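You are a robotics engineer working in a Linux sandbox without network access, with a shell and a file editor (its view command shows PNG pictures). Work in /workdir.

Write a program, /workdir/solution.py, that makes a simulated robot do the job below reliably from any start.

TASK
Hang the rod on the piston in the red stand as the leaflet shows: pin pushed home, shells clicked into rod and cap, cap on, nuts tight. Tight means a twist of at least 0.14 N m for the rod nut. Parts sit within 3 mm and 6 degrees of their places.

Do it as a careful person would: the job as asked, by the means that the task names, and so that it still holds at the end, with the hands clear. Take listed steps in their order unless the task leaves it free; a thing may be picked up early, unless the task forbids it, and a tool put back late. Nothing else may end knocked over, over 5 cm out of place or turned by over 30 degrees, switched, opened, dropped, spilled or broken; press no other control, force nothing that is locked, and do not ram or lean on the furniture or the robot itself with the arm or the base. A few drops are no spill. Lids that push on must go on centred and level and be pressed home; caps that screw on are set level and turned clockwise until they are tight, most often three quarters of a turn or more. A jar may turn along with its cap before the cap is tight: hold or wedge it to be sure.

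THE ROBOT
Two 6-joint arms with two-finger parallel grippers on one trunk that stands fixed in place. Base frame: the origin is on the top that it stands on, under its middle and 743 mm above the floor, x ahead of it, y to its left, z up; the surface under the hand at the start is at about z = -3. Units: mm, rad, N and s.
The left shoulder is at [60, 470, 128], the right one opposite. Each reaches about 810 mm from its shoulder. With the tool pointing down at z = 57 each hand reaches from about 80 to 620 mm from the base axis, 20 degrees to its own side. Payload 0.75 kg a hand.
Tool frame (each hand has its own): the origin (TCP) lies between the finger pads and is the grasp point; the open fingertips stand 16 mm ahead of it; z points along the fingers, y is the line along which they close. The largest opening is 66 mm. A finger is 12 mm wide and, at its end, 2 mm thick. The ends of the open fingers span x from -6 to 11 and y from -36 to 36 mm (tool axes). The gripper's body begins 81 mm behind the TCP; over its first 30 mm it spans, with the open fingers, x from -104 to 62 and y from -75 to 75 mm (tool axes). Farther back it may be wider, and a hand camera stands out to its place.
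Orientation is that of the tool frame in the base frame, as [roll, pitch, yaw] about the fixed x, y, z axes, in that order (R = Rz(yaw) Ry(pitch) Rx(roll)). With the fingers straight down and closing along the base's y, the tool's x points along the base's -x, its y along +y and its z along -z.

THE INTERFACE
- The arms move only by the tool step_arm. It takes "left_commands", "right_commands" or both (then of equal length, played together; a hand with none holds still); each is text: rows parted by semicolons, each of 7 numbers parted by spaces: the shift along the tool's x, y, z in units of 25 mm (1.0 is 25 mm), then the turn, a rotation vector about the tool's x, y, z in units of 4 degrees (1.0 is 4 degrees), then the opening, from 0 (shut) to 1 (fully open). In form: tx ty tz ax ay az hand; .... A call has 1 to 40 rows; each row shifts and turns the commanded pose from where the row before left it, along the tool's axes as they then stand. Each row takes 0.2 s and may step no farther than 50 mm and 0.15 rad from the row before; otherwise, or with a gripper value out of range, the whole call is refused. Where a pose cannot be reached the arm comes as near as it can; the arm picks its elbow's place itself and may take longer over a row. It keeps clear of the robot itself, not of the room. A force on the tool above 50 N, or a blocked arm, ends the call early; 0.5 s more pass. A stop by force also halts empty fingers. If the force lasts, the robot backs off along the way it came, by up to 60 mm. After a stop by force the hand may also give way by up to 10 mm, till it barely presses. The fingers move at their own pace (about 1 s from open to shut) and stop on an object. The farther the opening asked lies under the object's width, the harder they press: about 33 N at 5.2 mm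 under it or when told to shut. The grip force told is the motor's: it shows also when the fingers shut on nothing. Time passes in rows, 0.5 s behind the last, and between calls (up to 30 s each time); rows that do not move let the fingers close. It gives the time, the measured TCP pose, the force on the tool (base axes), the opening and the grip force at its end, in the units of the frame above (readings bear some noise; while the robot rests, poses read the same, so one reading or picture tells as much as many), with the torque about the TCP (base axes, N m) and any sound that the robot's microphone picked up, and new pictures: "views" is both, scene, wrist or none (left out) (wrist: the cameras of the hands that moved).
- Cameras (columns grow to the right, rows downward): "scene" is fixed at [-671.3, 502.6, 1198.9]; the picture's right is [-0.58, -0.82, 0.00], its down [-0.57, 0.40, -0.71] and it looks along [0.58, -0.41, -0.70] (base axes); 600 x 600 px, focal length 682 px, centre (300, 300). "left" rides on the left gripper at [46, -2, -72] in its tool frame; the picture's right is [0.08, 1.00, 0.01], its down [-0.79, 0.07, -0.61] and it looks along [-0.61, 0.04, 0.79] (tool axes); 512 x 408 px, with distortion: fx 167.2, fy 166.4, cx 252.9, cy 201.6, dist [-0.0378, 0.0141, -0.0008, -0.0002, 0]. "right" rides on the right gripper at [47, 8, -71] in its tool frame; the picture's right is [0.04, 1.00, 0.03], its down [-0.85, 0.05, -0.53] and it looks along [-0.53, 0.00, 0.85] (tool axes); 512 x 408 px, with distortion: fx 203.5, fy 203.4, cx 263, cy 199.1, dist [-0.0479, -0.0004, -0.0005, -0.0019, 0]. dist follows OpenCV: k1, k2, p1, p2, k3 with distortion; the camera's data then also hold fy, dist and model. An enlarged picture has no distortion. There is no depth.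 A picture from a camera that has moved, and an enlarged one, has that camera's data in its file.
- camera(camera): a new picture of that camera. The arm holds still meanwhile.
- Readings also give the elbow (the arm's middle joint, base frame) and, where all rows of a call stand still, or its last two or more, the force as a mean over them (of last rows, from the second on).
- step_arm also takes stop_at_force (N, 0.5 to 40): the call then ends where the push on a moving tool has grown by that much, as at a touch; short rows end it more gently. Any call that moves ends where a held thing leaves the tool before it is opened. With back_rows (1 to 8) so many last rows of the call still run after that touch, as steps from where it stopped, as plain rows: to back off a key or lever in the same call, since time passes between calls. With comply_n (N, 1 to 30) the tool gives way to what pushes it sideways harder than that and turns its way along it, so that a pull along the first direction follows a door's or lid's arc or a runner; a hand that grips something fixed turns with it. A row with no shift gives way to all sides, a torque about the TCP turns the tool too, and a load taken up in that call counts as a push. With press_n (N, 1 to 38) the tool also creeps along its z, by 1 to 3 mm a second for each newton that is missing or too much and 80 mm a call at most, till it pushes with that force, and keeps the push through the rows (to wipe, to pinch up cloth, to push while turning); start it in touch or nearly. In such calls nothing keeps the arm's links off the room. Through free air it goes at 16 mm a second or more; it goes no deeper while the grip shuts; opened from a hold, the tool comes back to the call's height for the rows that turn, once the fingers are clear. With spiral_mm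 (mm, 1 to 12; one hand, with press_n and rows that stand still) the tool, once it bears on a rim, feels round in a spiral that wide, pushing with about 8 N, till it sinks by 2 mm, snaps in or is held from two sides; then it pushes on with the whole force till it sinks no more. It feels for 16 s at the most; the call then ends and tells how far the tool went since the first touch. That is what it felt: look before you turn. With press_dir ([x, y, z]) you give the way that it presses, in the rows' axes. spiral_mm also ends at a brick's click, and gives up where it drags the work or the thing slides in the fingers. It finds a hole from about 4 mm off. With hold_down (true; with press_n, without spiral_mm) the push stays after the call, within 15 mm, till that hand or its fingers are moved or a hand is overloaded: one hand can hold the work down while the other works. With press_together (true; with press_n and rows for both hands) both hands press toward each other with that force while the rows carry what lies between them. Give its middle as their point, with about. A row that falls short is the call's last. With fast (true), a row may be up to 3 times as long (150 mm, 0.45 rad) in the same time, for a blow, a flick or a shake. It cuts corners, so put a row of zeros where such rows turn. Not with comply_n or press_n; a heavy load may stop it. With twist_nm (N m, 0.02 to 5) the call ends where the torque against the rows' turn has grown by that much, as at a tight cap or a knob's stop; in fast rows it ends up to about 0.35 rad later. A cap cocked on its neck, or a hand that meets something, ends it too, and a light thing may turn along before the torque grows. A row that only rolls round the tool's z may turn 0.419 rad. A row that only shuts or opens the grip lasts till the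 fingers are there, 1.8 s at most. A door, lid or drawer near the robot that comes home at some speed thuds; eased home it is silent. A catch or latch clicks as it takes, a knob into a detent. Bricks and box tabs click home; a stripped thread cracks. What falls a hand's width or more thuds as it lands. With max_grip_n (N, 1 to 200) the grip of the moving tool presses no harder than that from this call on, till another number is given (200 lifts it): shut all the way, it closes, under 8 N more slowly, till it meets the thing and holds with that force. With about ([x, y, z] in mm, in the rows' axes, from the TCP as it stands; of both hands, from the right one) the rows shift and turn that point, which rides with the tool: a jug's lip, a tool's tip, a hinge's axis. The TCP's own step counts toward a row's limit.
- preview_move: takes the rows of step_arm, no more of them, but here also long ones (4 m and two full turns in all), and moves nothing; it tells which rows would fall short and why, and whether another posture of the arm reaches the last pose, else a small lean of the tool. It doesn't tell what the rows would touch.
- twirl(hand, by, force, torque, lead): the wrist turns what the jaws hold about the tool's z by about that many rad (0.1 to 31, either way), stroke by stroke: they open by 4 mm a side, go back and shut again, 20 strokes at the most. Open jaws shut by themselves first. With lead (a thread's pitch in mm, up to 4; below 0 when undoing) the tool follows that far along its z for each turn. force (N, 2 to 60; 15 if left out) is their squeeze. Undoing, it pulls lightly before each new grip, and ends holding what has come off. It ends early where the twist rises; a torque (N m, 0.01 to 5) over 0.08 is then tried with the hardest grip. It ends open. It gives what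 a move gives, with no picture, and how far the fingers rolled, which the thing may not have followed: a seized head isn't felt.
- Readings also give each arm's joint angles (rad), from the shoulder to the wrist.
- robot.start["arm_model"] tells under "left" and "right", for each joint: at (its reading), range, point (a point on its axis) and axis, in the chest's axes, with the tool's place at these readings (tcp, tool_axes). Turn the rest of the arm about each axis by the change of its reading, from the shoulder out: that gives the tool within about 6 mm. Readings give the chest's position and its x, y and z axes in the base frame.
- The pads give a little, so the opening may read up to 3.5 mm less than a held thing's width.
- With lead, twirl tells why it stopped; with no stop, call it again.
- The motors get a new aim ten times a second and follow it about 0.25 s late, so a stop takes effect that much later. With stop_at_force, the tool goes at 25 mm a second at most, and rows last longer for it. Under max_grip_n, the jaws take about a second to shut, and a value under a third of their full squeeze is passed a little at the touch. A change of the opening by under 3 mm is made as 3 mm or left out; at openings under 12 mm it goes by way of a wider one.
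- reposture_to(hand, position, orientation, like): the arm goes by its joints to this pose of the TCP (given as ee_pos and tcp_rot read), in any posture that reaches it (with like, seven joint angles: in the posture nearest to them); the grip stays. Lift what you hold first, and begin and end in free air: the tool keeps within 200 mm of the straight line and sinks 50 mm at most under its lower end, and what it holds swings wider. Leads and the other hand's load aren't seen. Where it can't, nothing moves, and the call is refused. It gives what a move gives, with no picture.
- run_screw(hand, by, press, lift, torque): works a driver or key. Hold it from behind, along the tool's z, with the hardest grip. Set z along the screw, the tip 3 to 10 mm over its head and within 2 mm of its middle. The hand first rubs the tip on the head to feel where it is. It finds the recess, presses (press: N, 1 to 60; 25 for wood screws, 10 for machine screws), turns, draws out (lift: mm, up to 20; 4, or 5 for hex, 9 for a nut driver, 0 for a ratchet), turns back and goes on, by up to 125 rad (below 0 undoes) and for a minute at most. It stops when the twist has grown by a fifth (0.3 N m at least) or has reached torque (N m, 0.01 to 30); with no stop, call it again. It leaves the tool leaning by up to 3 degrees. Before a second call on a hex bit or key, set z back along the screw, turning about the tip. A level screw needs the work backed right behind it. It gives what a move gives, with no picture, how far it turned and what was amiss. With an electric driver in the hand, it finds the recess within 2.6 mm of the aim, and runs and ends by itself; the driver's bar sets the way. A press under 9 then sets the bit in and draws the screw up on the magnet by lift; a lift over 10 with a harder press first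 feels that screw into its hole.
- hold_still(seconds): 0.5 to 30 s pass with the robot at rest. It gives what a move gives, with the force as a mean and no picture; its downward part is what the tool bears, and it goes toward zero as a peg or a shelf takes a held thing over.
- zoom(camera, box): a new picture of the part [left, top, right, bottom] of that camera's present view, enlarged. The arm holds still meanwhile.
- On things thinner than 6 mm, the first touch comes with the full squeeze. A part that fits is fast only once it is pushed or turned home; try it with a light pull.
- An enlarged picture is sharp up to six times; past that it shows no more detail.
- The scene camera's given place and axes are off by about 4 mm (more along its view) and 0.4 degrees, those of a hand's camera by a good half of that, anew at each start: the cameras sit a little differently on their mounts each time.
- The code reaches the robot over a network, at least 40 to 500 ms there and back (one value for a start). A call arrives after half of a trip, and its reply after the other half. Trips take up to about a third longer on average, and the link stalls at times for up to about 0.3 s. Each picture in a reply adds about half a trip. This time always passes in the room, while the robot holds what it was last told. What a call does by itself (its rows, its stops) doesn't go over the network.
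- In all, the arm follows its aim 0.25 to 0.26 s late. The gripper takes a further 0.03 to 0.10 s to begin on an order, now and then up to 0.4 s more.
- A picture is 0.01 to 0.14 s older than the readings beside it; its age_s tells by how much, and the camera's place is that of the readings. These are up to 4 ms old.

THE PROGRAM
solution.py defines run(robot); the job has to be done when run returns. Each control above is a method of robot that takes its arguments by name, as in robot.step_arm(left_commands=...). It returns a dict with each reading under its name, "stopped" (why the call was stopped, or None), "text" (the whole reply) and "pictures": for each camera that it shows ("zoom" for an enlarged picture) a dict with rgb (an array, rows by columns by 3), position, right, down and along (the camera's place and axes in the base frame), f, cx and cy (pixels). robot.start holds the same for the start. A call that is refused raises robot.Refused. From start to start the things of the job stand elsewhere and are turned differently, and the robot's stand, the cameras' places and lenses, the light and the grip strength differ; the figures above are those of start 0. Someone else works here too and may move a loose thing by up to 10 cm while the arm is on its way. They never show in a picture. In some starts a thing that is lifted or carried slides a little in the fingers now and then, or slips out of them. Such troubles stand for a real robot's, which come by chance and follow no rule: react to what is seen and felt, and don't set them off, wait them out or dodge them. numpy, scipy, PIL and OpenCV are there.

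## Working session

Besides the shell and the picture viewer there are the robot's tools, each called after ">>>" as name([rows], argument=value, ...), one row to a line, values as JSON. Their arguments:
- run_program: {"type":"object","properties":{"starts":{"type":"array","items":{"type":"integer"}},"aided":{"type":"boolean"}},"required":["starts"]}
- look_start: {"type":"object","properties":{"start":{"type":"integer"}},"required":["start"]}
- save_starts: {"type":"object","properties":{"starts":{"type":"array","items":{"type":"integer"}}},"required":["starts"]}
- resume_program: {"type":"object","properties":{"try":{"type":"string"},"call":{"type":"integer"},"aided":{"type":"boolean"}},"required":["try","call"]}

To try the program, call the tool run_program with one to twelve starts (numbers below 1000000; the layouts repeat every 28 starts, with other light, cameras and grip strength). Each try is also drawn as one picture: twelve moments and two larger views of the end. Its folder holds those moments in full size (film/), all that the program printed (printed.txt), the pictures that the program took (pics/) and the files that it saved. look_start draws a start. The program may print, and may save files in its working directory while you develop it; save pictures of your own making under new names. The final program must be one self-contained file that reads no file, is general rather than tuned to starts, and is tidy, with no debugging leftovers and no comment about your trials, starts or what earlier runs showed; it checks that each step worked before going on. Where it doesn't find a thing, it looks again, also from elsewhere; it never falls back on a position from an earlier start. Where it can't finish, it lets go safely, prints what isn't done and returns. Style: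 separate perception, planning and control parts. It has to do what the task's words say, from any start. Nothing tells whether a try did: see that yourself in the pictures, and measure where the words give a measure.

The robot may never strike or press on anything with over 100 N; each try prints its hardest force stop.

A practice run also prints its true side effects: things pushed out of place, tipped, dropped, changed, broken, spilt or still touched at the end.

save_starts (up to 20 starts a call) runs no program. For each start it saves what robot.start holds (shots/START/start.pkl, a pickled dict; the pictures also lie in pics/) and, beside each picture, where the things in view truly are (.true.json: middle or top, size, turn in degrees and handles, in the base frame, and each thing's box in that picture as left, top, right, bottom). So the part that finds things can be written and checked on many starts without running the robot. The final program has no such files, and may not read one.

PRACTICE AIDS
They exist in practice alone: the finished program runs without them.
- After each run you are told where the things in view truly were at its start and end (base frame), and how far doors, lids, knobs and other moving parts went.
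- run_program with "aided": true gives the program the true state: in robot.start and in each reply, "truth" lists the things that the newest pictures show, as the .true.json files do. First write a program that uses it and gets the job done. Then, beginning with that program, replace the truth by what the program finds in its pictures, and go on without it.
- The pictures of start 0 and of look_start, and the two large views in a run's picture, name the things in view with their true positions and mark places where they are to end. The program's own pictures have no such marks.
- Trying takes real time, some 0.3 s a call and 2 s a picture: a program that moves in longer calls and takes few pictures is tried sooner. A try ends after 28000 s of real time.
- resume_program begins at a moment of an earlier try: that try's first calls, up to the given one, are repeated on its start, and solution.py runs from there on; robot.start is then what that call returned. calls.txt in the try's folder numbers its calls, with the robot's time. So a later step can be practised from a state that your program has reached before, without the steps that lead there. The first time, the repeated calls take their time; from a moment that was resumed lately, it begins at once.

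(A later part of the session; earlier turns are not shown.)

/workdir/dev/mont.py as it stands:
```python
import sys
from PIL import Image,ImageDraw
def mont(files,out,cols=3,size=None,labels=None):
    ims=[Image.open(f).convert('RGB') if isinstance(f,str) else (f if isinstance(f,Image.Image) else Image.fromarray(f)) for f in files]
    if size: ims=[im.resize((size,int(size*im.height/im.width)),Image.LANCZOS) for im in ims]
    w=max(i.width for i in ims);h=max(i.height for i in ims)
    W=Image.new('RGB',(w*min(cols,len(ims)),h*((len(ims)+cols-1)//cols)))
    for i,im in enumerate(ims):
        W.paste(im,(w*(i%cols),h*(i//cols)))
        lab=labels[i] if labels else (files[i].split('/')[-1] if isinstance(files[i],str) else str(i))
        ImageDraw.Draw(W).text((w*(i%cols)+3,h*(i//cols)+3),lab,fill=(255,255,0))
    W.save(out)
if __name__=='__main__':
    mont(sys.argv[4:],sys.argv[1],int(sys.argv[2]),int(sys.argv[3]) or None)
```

View /workdir/view/a.png

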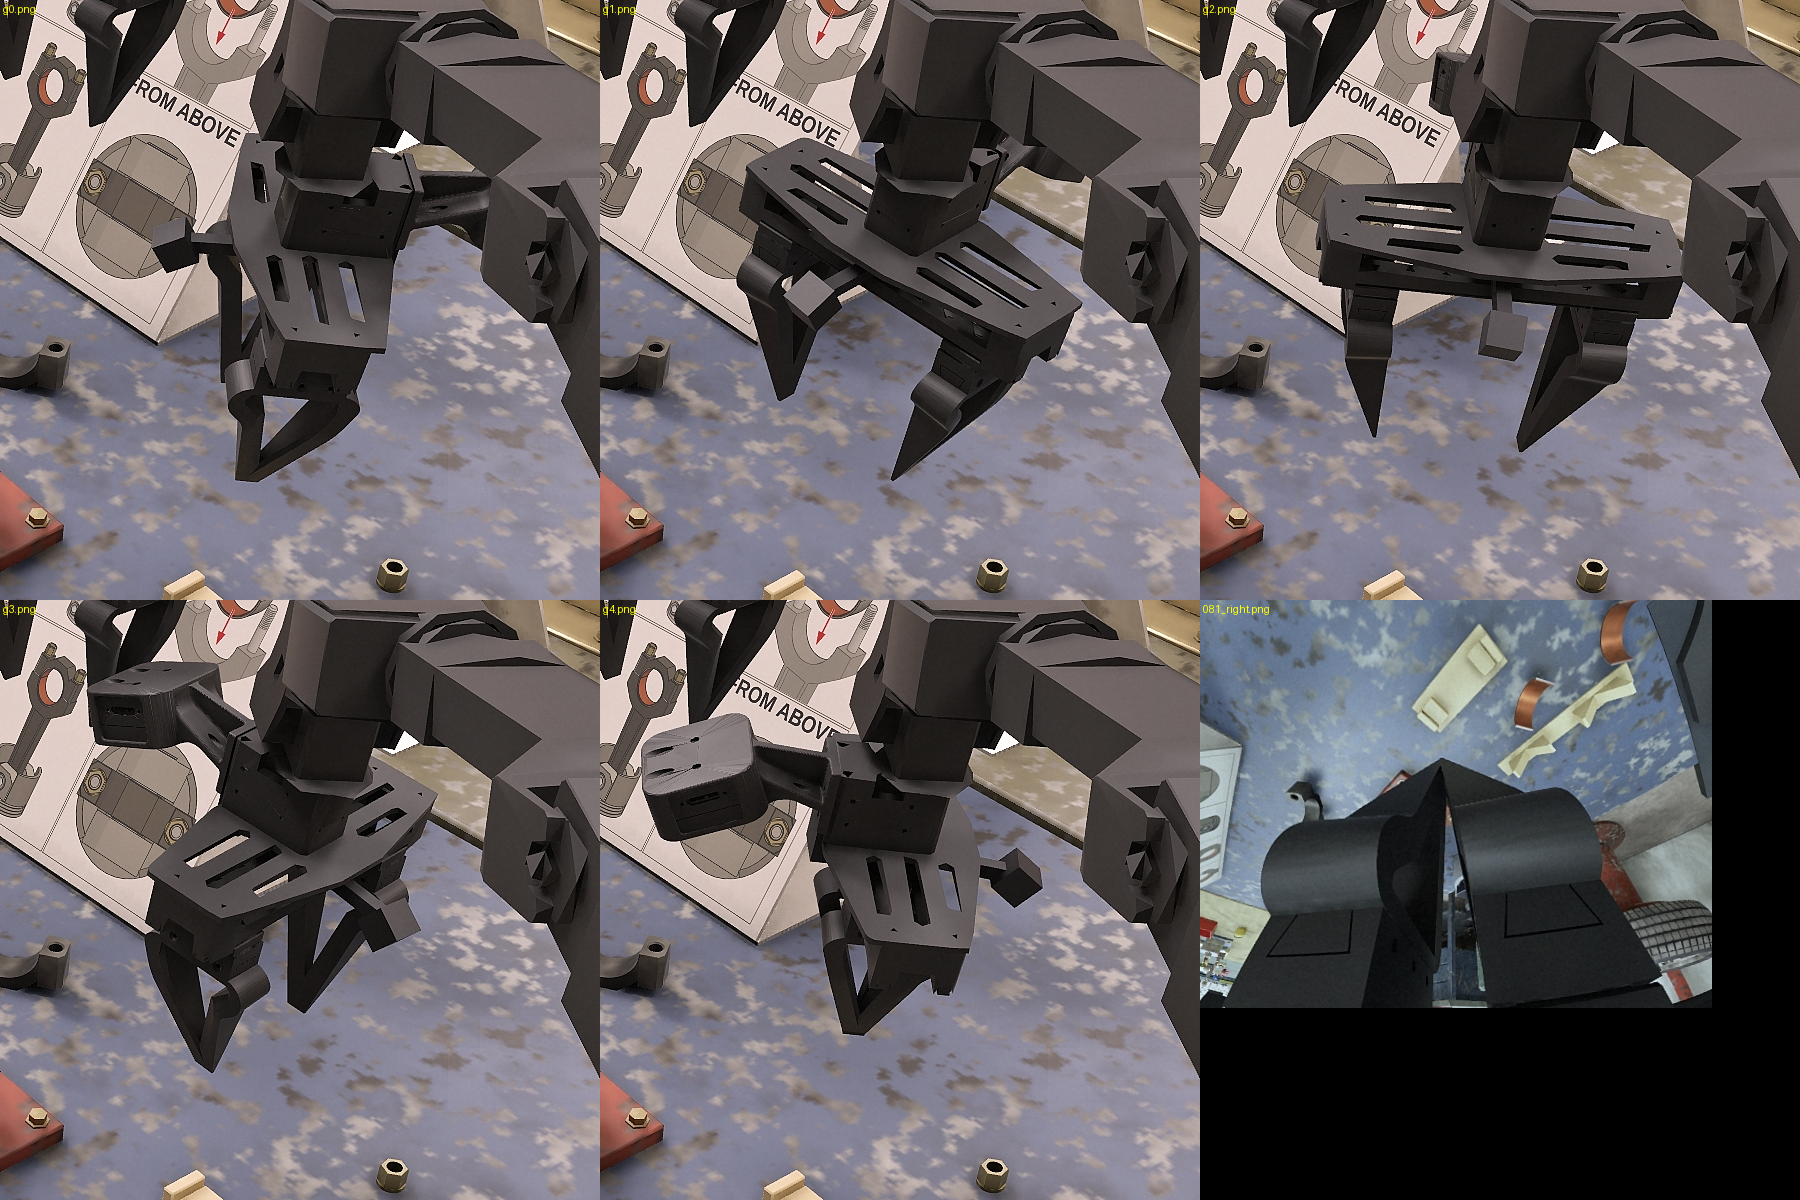

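```bash
cd /workdir
cat > dev/kin0.py <<'E'
import numpy as np, pickle
from scipy.spatial.transform import Rotation as Ro
def rot(ax,a):
    c,s=np.cos(a),np.sin(a)
    return np.array({0:[[1,0,0],[0,c,-s],[0,s,c]],1:[[c,0,s],[0,1,0],[-s,0,c]],2:[[c,-s,0],[s,c,0],[0,0,1]]}[ax],float)
def pose(R=np.eye(3),p=(0,0,0)):
    T=np.eye(4);T[:3,:3]=R;T[:3,3]=p;return T
def inv(T): return pose(T[:3,:3].T,-T[:3,:3].T@T[:3,3])
def unit(v): v=np.asarray(v,float);return v/np.linalg.norm(v)
def wrap(a): return (a+np.pi)%(2*np.pi)-np.pi
def T_of(r,h): return pose(Ro.from_euler('xyz',r[h+'_tcp_rot']).as_matrix(),r[h+'_ee_pos'])
R0=np.array([[0,0,1],[0,1,0],[-1,0,0.]])
LO=np.array([-3.054,-1.815,0.035,-3.054,-1.8326,-3.054]);HI=np.array([3.054,1.2217,3.1067,3.054,2.199,3.054])
class Kin:
    def __init__(s,h):
        s.h=h;s.base=np.array([60,470 if h=='left' else -470,128.]);s.sg=np.array([-1,1,1,-1,1,-1.]) if h=='left' else np.ones(6)
    def q_of(s,r): return np.delete(r[s.h+'_joint angles'],2)*s.sg
    def chain(s,q):
        R1=rot(2,q[0]);R2=R1@rot(1,q[1]);e=s.base+R2@[59.55,0,300];R3=R2@rot(1,q[2]-np.pi/2);w=e+R3[:,0]*300
        R4=R3@rot(0,q[3]);R5=R4@rot(1,q[4]);R6=R5@rot(0,q[5])
        T=pose(R6@R0,w+R6[:,0]*199.74)
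        return T,np.array([s.base,s.base,e,w,w,w]),np.array([R1[:,2],R1[:,1],R1[:,1],R3[:,0],R4[:,1],R5[:,0]])
    def fk(s,q): return s.chain(q)[0]
    def jac(s,q):
        T,P,A=s.chain(q);return np.vstack([np.cross(A,T[:3,3]-P).T,A.T])
    def ik(s,T,flip=False):
        w=T[:3,3]-199.74*T[:3,2]-s.base;a=np.hypot(59.55,300);r=np.hypot(w[0],w[1]);d=np.hypot(r,w[2])
        if d>a+300-2: return None
        q1=np.arctan2(w[1],w[0]);off=np.arctan2(59.55,300)
        q2=np.arctan2(r,w[2])-np.arccos((a*a+d*d-9e4)/(2*a*d))-off
        q3=np.arccos((d*d-a*a-9e4)/(600*a))+off
        M=(rot(2,q1)@rot(1,q2+q3-np.pi/2)).T@T[:3,:3]@R0.T
        q5=np.arccos(np.clip(M[0,0],-1,1));q4=np.arctan2(M[1,0],-M[2,0]);q6=np.arctan2(M[0,1],M[0,2])
        if flip: q4,q5,q6=wrap(q4+np.pi),-q5,wrap(q6+np.pi)
        q=np.array([q1,q2,q3,q4,q5,q6])
        return q if np.all(q>LO+.02) and np.all(q<HI-.02) else None
def row(A,B,g):
    D=inv(A)@B
    return ' '.join('%.6f'%x for x in [*D[:3,3]/25,*np.degrees(Ro.from_matrix(D[:3,:3]).as_rotvec())/4,g])
class Rec:
    def __init__(s,robot): s.robot=robot;s.start=robot.start;s.Refused=robot.Refused;s.f=open('log.pkl','wb');s.tag='';s.put('start',{},robot.start)
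    def put(s,n,k,r): pickle.dump((n,s.tag,k,r),s.f);s.f.flush()
    def __getattr__(s,n):
        def f(**k):
            r=getattr(s.robot,n)(**k);s.put(n,k,r);return r
        return f
def load(p):
    out=[]
    with open(p,'rb') as f:
        while True:
            try: out.append(pickle.load(f))
            except EOFError: return out
class Arm0:
    def __init__(s,robot,h):
        s.robot=robot;s.h=h;s.k=Kin(h);s.r=robot.start;s.C=T_of(s.r,h);s.q=s.k.ik(s.C);s.g=1
        if s.q is None: s.q=s.k.q_of(s.r)
    def play(s,qs,**k):
        for i in range(0,len(qs),40):
            rs=[]
            for q in qs[i:i+40]:
                B=s.k.fk(q);rs.append(row(s.C,B,s.g));s.C=B;s.q=q
            s.robot.tag=(s.h,s.q.copy())
            s.r=s.robot.step_arm(**{s.h+'_commands':';'.join(rs)},**(k if i+40>=len(qs) else {}))
            if s.r['stopped']: print('STOP',s.r['stopped'])
        return s.r
    def path(s,q):
        n=1
        while True:
            qs=[s.q+(q-s.q)*i/n for i in range(n+1)];Ts=[s.k.fk(x) for x in qs]
            if all(np.linalg.norm(a[:3,3]-b[:3,3])<35 and Ro.from_matrix(a[:3,:3].T@b[:3,:3]).magnitude()<.14 for a,b in zip(Ts,Ts[1:])): return qs[1:]
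            n+=1+n//5
    def go(s,T,**k):
        q=s.k.ik(T)
        if q is None: print('unreachable');return None
        return s.play(s.path(q)+[q],**k)
def camT(p): return pose(np.array([p['right'],p['down'],p['along']]).T,p['position'])
E
cat > dev/t1.py <<'E'
import sys;sys.path.insert(0,'/workdir/dev')
from kin0 import *
np.set_printoptions(precision=3,suppress=True,linewidth=200)
for s in range(28):
    if s==6: continue
    d=pickle.load(open(f'/workdir/shots/{s}/start.pkl','rb'))
    o=[]
    for h in('left','right'):
        k=Kin(h);q=np.delete(d['arm_model'][h]['at'],2)*k.sg;T=k.fk(q)
        X=inv(T_of(d,h))@camT(d['pictures'][h])
        o+=[(T[:3,3]-d['arm_model'][h]['tcp']-[0,0,128]).round(1),(T[:3,3]-T_of(d,h)[:3,3]).round(1),X[:3,3].round(0),X[:3,2].round(2),d['pictures'][h]['rgb'].shape[:2]]
    print(s,*o,d['chest position'])
E
python3 dev/t1.py
```

```text
0 [-0.1  0.  -0.1] [ 0.  -0.3 -0.3] [ 46.  -2. -72.] [-0.61  0.04  0.79] (408, 512) [-0.  0. -0.] [-0.2 -0.1  0.1] [ 48.   8. -71.] [-0.53 -0.    0.85] (408, 512) [0.0, 0.0, 127.9]
1 [-0.1 -0.  -0. ] [-0.1  0.1  0.1] [ 48.  -8. -73.] [-0.59  0.    0.81] (408, 512) [-0.1 -0.  -0.1] [ 0.2  0.1 -0.1] [ 50.  -2. -71.] [-0.6  -0.02  0.8 ] (408, 512) [0.1, -0.1, 127.9]
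2 [-0.1  0.  -0. ] [-0.  -0.1 -0. ] [ 50.  -2. -75.] [-0.56  0.01  0.83] (408, 512) [-0.1 -0.  -0. ] [-0.2  0.1 -0.1] [ 53.   1. -70.] [-0.52  0.02  0.86] (408, 512) [-0.0, -0.1, 127.8]
3 [-0.1  0.  -0. ] [-0.1  0.1 -0.1] [ 49.  -1. -74.] [-0.52  0.01  0.86] (408, 512) [-0.1  0.  -0. ] [ 0.1  0.1 -0.1] [ 49.   7. -73.] [-0.56 -0.03  0.83] (408, 512) [-0.1, 0.1, 128.0]
4 [-0.1  0.  -0. ] [-0.1 -0.1 -0.1] [ 54.  -5. -73.] [-0.59  0.01  0.8 ] (408, 512) [-0.1 -0.1  0. ] [-0.1 -0.1  0. ] [ 49.   7. -73.] [-0.59 -0.03  0.81] (408, 512) [0.2, -0.0, 128.0]
5 [-0.  0.  0.] [0.2 0.  0. ] [ 53.  -0. -69.] [-0.6   0.06  0.8 ] (408, 512) [-0.1 -0.  -0.1] [ 0.1 -0.  -0.1] [ 49.   9. -72.] [-0.6  -0.01  0.8 ] (408, 512) [-0.1, 0.0, 128.0]
7 [-0.1  0.  -0. ] [-0.1  0.2 -0.1] [ 48.  -5. -71.] [-0.54  0.07  0.84] (408, 512) [-0.1 -0.  -0. ] [-0.1  0.1  0.1] [ 50.   9. -70.] [-0.59 -0.02  0.81] (408, 512) [0.1, -0.0, 128.0]
8 [-0.1  0.1 -0. ] [-0.1  0.1 -0.1] [ 52.   1. -72.] [-0.5  -0.02  0.86] (408, 512) [-0.   0.1  0. ] [-0. -0.  0.] [ 49.  -0. -73.] [-0.53 -0.09  0.84] (408, 512) [-0.0, 0.2, 128.0]
9 [-0.1 -0.1 -0.1] [-0.2 -0.2 -0.1] [ 46.  -7. -71.] [-0.59 -0.03  0.81] (408, 512) [-0.  -0.1 -0.1] [-0.3 -0.1  0. ] [ 49.  -1. -75.] [-0.57 -0.04  0.82] (408, 512) [-0.0, -0.0, 128.0]
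10 [-0.1  0.   0. ] [-0.1  0.1  0. ] [ 52.  -9. -69.] [-0.51  0.04  0.86] (408, 512) [-0.1  0.  -0.1] [-0.1  0.1 -0.2] [ 51.   4. -71.] [-0.58 -0.08  0.81] (408, 512) [-0.1, 0.1, 128.0]
11 [-0.   0.  -0.1] [-0.1  0.1 -0.1] [ 46.  -4. -71.] [-0.54 -0.02  0.84] (408, 512) [-0.1  0.  -0. ] [-0.1  0.1  0.1] [ 47.   0. -70.] [-0.52 -0.05  0.85] (408, 512) [-0.1, 0.1, 127.9]
12 [-0.1 -0.  -0.1] [-0.1 -0.2  0. ] [ 54.   2. -72.] [-0.62  0.01  0.78] (408, 512) [-0.1  0.  -0. ] [ 0.  -0.1 -0.1] [ 48.   7. -75.] [-0.57  0.01  0.82] (408, 512) [-0.0, 0.1, 128.0]
13 [-0.1  0.   0. ] [0.1 0.2 0. ] [ 47.  -6. -73.] [-0.53  0.02  0.85] (408, 512) [-0.1 -0.  -0.1] [-0.2  0.1 -0.1] [ 47.   4. -71.] [-0.53 -0.02  0.85] (408, 512) [0.1, -0.0, 128.1]
14 [-0.1 -0.  -0.1] [-0.3  0.1  0. ] [ 48.   2. -70.] [-0.6   0.07  0.8 ] (408, 512) [-0.1 -0.1 -0. ] [ 0.   0.1 -0.1] [ 47.   8. -71.] [-0.62  0.03  0.79] (408, 512) [0.1, 0.0, 127.9]
15 [-0.1  0.1  0. ] [-0.3  0.2 -0.1] [ 45.  -4. -70.] [-0.56  0.    0.83] (408, 512) [-0.1 -0.   0. ] [-0.2  0.1 -0.1] [ 46.   1. -70.] [-0.59 -0.07  0.8 ] (408, 512) [-0.1, -0.0, 127.9]
16 [-0.  -0.  -0.1] [-0.  -0.  -0.1] [ 45.  -1. -70.] [-0.62 -0.    0.78] (408, 512) [-0.1  0.  -0. ] [-0.1  0.1  0.1] [ 53.   2. -76.] [-0.56 -0.1   0.82] (408, 512) [-0.0, -0.0, 128.1]
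17 [-0.1 -0.  -0.1] [-0.2 -0.1 -0.2] [ 48.  -2. -68.] [-0.62  0.05  0.78] (408, 512) [-0.1 -0.  -0.1] [ 0.1 -0.  -0.2] [ 53.  -2. -72.] [-0.55 -0.01  0.84] (408, 512) [-0.1, -0.1, 127.9]
18 [-0.1  0.   0. ] [-0.4  0.2  0. ] [ 47.   2. -71.] [-0.61  0.04  0.79] (408, 512) [-0.1 -0.  -0. ] [-0.1  0.2 -0. ] [ 56.   4. -73.] [-0.63 -0.03  0.78] (408, 512) [0.0, -0.1, 128.2]
19 [-0.1  0.  -0. ] [-0.2  0.2 -0. ] [ 47.  -0. -71.] [-0.52 -0.02  0.85] (408, 512) [-0.1  0.1 -0.1] [0.1 0.3 0. ] [ 51.   3. -73.] [-0.61 -0.06  0.79] (408, 512) [0.1, 0.2, 128.1]
20 [-0. -0.  0.] [-0.2 -0.  -0.1] [ 47.   2. -71.] [-0.63  0.08  0.78] (408, 512) [-0.1  0.  -0. ] [0.1 0.  0.1] [ 55.   9. -73.] [-0.54 -0.08  0.84] (408, 512) [0.1, -0.0, 128.1]
21 [-0.1 -0.  -0. ] [-0.1 -0.1 -0.1] [ 50.   1. -71.] [-0.56 -0.02  0.83] (408, 512) [-0.  0. -0.] [-0.   0.1 -0.1] [ 49.  -2. -72.] [-0.6  -0.09  0.8 ] (408, 512) [-0.2, -0.0, 128.2]
22 [-0.1 -0.   0.1] [-0.3 -0.2 -0. ] [ 46.  -7. -72.] [-0.57  0.06  0.82] (408, 512) [ 0. -0.  0.] [-0.2 -0.   0. ] [ 55.  -1. -73.] [-0.59 -0.04  0.81] (408, 512) [-0.1, -0.0, 128.1]
23 [-0.  0. -0.] [-0.   0.1  0.2] [ 51.  -6. -75.] [-0.61  0.07  0.79] (408, 512) [-0.2  0.  -0. ] [-0.2  0.1 -0.1] [ 49.  -1. -74.] [-0.63 -0.04  0.78] (408, 512) [0.1, -0.1, 128.1]
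24 [-0.  0.  0.] [-0.  -0.2 -0.1] [ 53.  -0. -72.] [-0.51  0.08  0.86] (408, 512) [-0.1  0.  -0. ] [-0.3 -0.1 -0. ] [ 55.   8. -73.] [-0.53 -0.02  0.85] (408, 512) [-0.2, -0.0, 128.1]
25 [-0.  0.  0.] [-0.  -0.1  0.3] [ 48.  -9. -73.] [-0.55  0.05  0.83] (408, 512) [-0.1 -0.  -0. ] [ 0.  -0.  -0.1] [ 49.  -0. -71.] [-0.6  -0.06  0.8 ] (408, 512) [0.0, -0.0, 127.8]
26 [-0.1 -0.  -0.1] [-0.1 -0.  -0.2] [ 52.  -4. -74.] [-0.56  0.07  0.83] (408, 512) [-0.  0.  0.] [-0.  -0.1 -0.1] [ 47.   5. -71.] [-0.51  0.04  0.86] (408, 512) [-0.2, 0.1, 128.1]
27 [-0.1 -0.1 -0. ] [-0.1 -0.1 -0. ] [ 51.  -0. -73.] [-0.54  0.07  0.84] (408, 512) [-0.1 -0.  -0.1] [-0.2 -0.2 -0.2] [ 50.   5. -76.] [-0.63 -0.05  0.78] (408, 512) [0.1, -0.0, 127.8]
```

```bash
cd /workdir; cat > dev/col0.py <<'E'
from kin0 import *
HAND=np.array([[0,y,10,8] for y in(-34,34)]+[[0,y,-40,25] for y in(-45,45)]+[[0,y,-95,38] for y in(-50,0,50)]+[[52,0,-74,16],[-85,0,-135,36],[0,0,-150,38],[0,0,-200,42]],float)
def spheres(k,q):
    T,P,A=k.chain(q)
    S=np.c_[HAND[:,:3]@T[:3,:3].T+T[:3,3],HAND[:,3]]
    return np.vstack([S]+[[*(P[2]+(P[3]-P[2])*t),35] for t in np.linspace(0,.9,7)])
def clear(k,q,boxes):
    S=spheres(k,q);m=(S[:,2]-S[:,3]).min()
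    for c,yaw,hs in boxes:
        L=np.abs((S[:,:3]-c)@rot(2,yaw))-hs
        m=min(m,(np.linalg.norm(np.maximum(L,0),axis=1)-S[:,3]).min())
    return m
def proj(p,P):
    import cv2
    X=(np.atleast_2d(P)-p['position'])@np.array([p['right'],p['down'],p['along']]).T
    K=np.array([[p['f'],0,p['cx']],[0,p.get('fy',p['f']),p['cy']],[0,0,1]])
    return cv2.projectPoints(X.astype(float),np.zeros(3),np.zeros(3),K,np.array(p.get('dist',np.zeros(5)),float))[0][:,0]
def view_q(arm,X,P,az,el,D,boxes,margin=25):
    d=-np.array([np.cos(el)*np.cos(az),np.cos(el)*np.sin(az),np.sin(el)]);best=None
    for aim in (unit([-.3,0,1]),unit([.1,0,1])):
      Ra=Ro.align_vectors([d],[aim])[0].as_matrix()
      for roll in np.radians(np.arange(0,360,15)):
        R=Ro.from_rotvec(d*roll).as_matrix()@Ra;T=pose(R,P-d*D-R@X[:3,3]);q=arm.k.ik(T)
        if q is None or q[4]<.3 or abs(q[3])>2 or clear(arm.k,q,boxes)<margin: continue
        if min(clear(arm.k,arm.q+(q-arm.q)*t,boxes) for t in np.linspace(.05,1,20))<margin-5: continue
        c=np.abs(q-arm.q).sum()*.2+abs(q[5])*.3+2*R[2,0]
        if best is None or c<best[0]: best=(c,q)
    return None if best is None else best[1]
E
cat > solution.py <<'E'
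import sys;sys.path.insert(0,'/workdir/dev')
from col0 import *
def run(robot):
    robot=Rec(robot);tr={}
    for t in robot.start['truth']: tr.setdefault(t['name'],t)
    lf=tr['leaflet'];ps=np.array(tr['bare piston']['centre'])
    boxes=[(np.array(lf['centre']),np.radians(lf['yaw']),np.array(lf['size'])/2),(np.array([0,0,400]),0,np.array([35,35,400])),(np.array([0,0,40]),0,np.array([50,50,40])),(ps+[0,0,15],0,np.array([45,70,58]))]
    A={h:Arm0(robot,h) for h in('left','right')}
    X={h:inv(T_of(robot.start,h))@camT(robot.start['pictures'][h]) for h in A}
    park={'left':np.array([-.3,-.7,1.9,0,1.9,0]),'right':np.array([-.9,-.6,1.9,0,1.8,0])}
    for h in A:
        q=A[h].q.copy();q[1:]=park[h][1:];A[h].play(A[h].path(q));A[h].play(A[h].path(park[h]))
    for x in (100,260,420):
        for y in (100,260,420):
            robot.tag='tile';robot.zoom(camera='scene',box=[x,y,x+180,y+180])
    def look(h,name,P,half,az,el,D):
        a=A[h];q=view_q(a,X[h],np.array(P,float),np.radians(az),np.radians(el),D,boxes)
        if q is None:
            up=a.C.copy();up[:3,:3]=np.diag([-1,1,-1.]);up[:3,3]=[200,-150 if h=='right' else 150,210];a.go(up,views='wrist')
            q=view_q(a,X[h],np.array(P,float),np.radians(az),np.radians(el),D,boxes)
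        if q is None: print('no view',h,name,az,el);return
        r=a.play(a.path(q)+[q,q],views='wrist');p=r['pictures'][h]
        uv=proj(p,np.array(P)+half*np.vstack([np.eye(3),-np.eye(3)]));c=(uv.min(0)+uv.max(0))/2;w=min(200,max(45,(uv.max(0)-uv.min(0)).max()/2+15))
        c=np.clip(c,w,[512-w,408-w]);robot.tag=name
        b=[int(c[0]-w),int(c[1]-w)];b+=[b[0]+int(2*w),b[1]+int(2*w)]
        robot.zoom(camera=h,box=b)
    for az,el,D in[(0,88,240),(0,55,230),(-20,30,210),(-60,40,230),(-100,35,230),(-130,45,220),(180,65,230)]: look('right','stand',ps+[0,0,15],75,az,el,D)
    for n,half in(('rod cap',42),('bearing shell',28),('rod nut',14)):
        for az,el,D in[(0,88,170),(-40,50,160),(-110,50,160),(-80,35,170)]: look('right',n,tr[n]['centre'],half,az,el,D)
    for az,el,D in[(0,88,220),(0,50,200),(-70,50,200)]: look('right','nests',[190,-220,10],100,az,el,D)
    A['right'].play(A['right'].path(park['right']))
    for az,el,D in[(90,60,230),(120,40,220),(60,40,230)]: look('left','stand',ps+[0,0,15],75,az,el,D)
    for az,el,D in[(0,88,200),(90,55,200),(170,55,200),(10,60,180),(-90,65,220)]: look('left','rod',tr['studded rod']['centre'],88,az,el,D)
    for az,el,D in[(0,88,170),(-90,55,170),(-160,55,170),(-20,60,160)]: look('left','pin',tr['wrist pin']['centre'],38,az,el,D)
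E
```

```text
(no output)
```

>>> run_program(starts=[4], aided=true)

```text
start 4: the program ran to its end; ended at 200 s after 82 calls; force stops 0; side effects: none; picture: runs/005_start4/film.png
truly, at the start (base frame, mm): studded rod middle [174.0, 174.0, 10.0], turned 167.0 degrees; wrist pin middle [183.0, 309.0, 21.0], turned -92.0 degrees; rod cap middle [302.0, 42.0, 15.0], turned -147.0 degrees; bearing shell middle [180.0, -243.0, 11.0], turned 28.0 degrees; bearing shell middle [172.0, -330.0, 11.0], turned -123.0 degrees; rod nut middle [347.0, -216.0, 5.0], turned 68.0 degrees; rod nut middle [244.0, -318.0, 5.0], turned 40.0 degrees; bare piston middle [181.0, -12.0, 38.0], turned 178.0 degrees; leaflet middle [495.0, 219.0, 133.0], turned -91.0 degrees
truly, at the end (base frame, mm): studded rod middle [174.0, 174.0, 10.0], turned 167.0 degrees; wrist pin middle [183.0, 309.0, 21.0], turned -92.0 degrees; rod cap middle [302.0, 42.0, 15.0], turned -147.0 degrees; bearing shell middle [180.0, -243.0, 11.0], turned 28.0 degrees; rod nut middle [347.0, -216.0, 5.0], turned 68.0 degrees; rod nut middle [244.0, -318.0, 5.0], turned 40.0 degrees; leaflet middle [495.0, 219.0, 133.0], turned -91.0 degrees; bare piston middle [181.0, -12.0, 38.0], turned 178.0 degrees
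no view right rod cap 0 88
no view right rod cap -40 50
```

```bash
cd /workdir; cat > dev/t2.py <<'E'
import sys;sys.path.insert(0,'/workdir/dev')
from kin0 import *
from mont import mont
L=load('runs/005_start4/log.pkl')
Z=[(i,t,r['pictures']['zoom']['rgb']) for i,(n,t,k,r) in enumerate(L) if n=='zoom']
s=[z for z in Z if z[1]=='stand']
mont([z[2] for z in s],'view/a.png',4,500,[str(z[0]) for z in s])
s=[z for z in Z if z[1] not in('stand','tile')]
mont([z[2] for z in s],'view/b.png',6,330,[str(z[0]) for z in s])
for i,(n,t,k,r) in list(enumerate(L))[12:20]:
    if n=='zoom': print(k,{a:b for a,b in r['pictures']['zoom'].items() if a!='rgb'},r['pictures']['zoom']['rgb'].shape)
E
python3 dev/t2.py
```

```text
{'camera': 'scene', 'box': [420, 260, 600, 440]} {'position': array([-300.9, -599.5,  672.8]), 'right': array([ 0.7995, -0.6007,  0.    ]), 'down': array([-0.3636, -0.4839, -0.796 ]), 'along': array([ 0.4782,  0.6364, -0.6053]), 'f': 2390.1, 'cx': -400.0, 'cy': 133.3, 'age_s': 0.081} (600, 600, 3)
{'camera': 'scene', 'box': [420, 420, 600, 600]} {'position': array([-300.9, -599.5,  672.8]), 'right': array([ 0.7995, -0.6007,  0.    ]), 'down': array([-0.3636, -0.4839, -0.796 ]), 'along': array([ 0.4782,  0.6364, -0.6053]), 'f': 2390.1, 'cx': -400.0, 'cy': -400.0, 'age_s': 0.076} (600, 600, 3)
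{'camera': 'right', 'box': [137, 0, 350, 213]} {'position': array([188.7,  -9.8, 291.5]), 'right': array([-0.9219,  0.377 ,  0.0903]), 'down': array([0.3435, 0.687 , 0.6404]), 'along': array([ 0.1794,  0.6214, -0.7627]), 'f': 360.6, 'cx': 280.5, 'cy': 391.0, 'age_s': 0.076} (410, 512, 3)
{'camera': 'right', 'box': [121, 0, 342, 221]} {'position': array([312.6, -10.4, 240.1]), 'right': array([ 1.470e-01, -9.891e-01, -6.000e-04]), 'down': array([-0.2375, -0.0359,  0.9707]), 'along': array([-0.9602, -0.1426, -0.2402]), 'f': 345.8, 'cx': 302.7, 'cy': 377.9, 'age_s': 0.079} (410, 512, 3)
```

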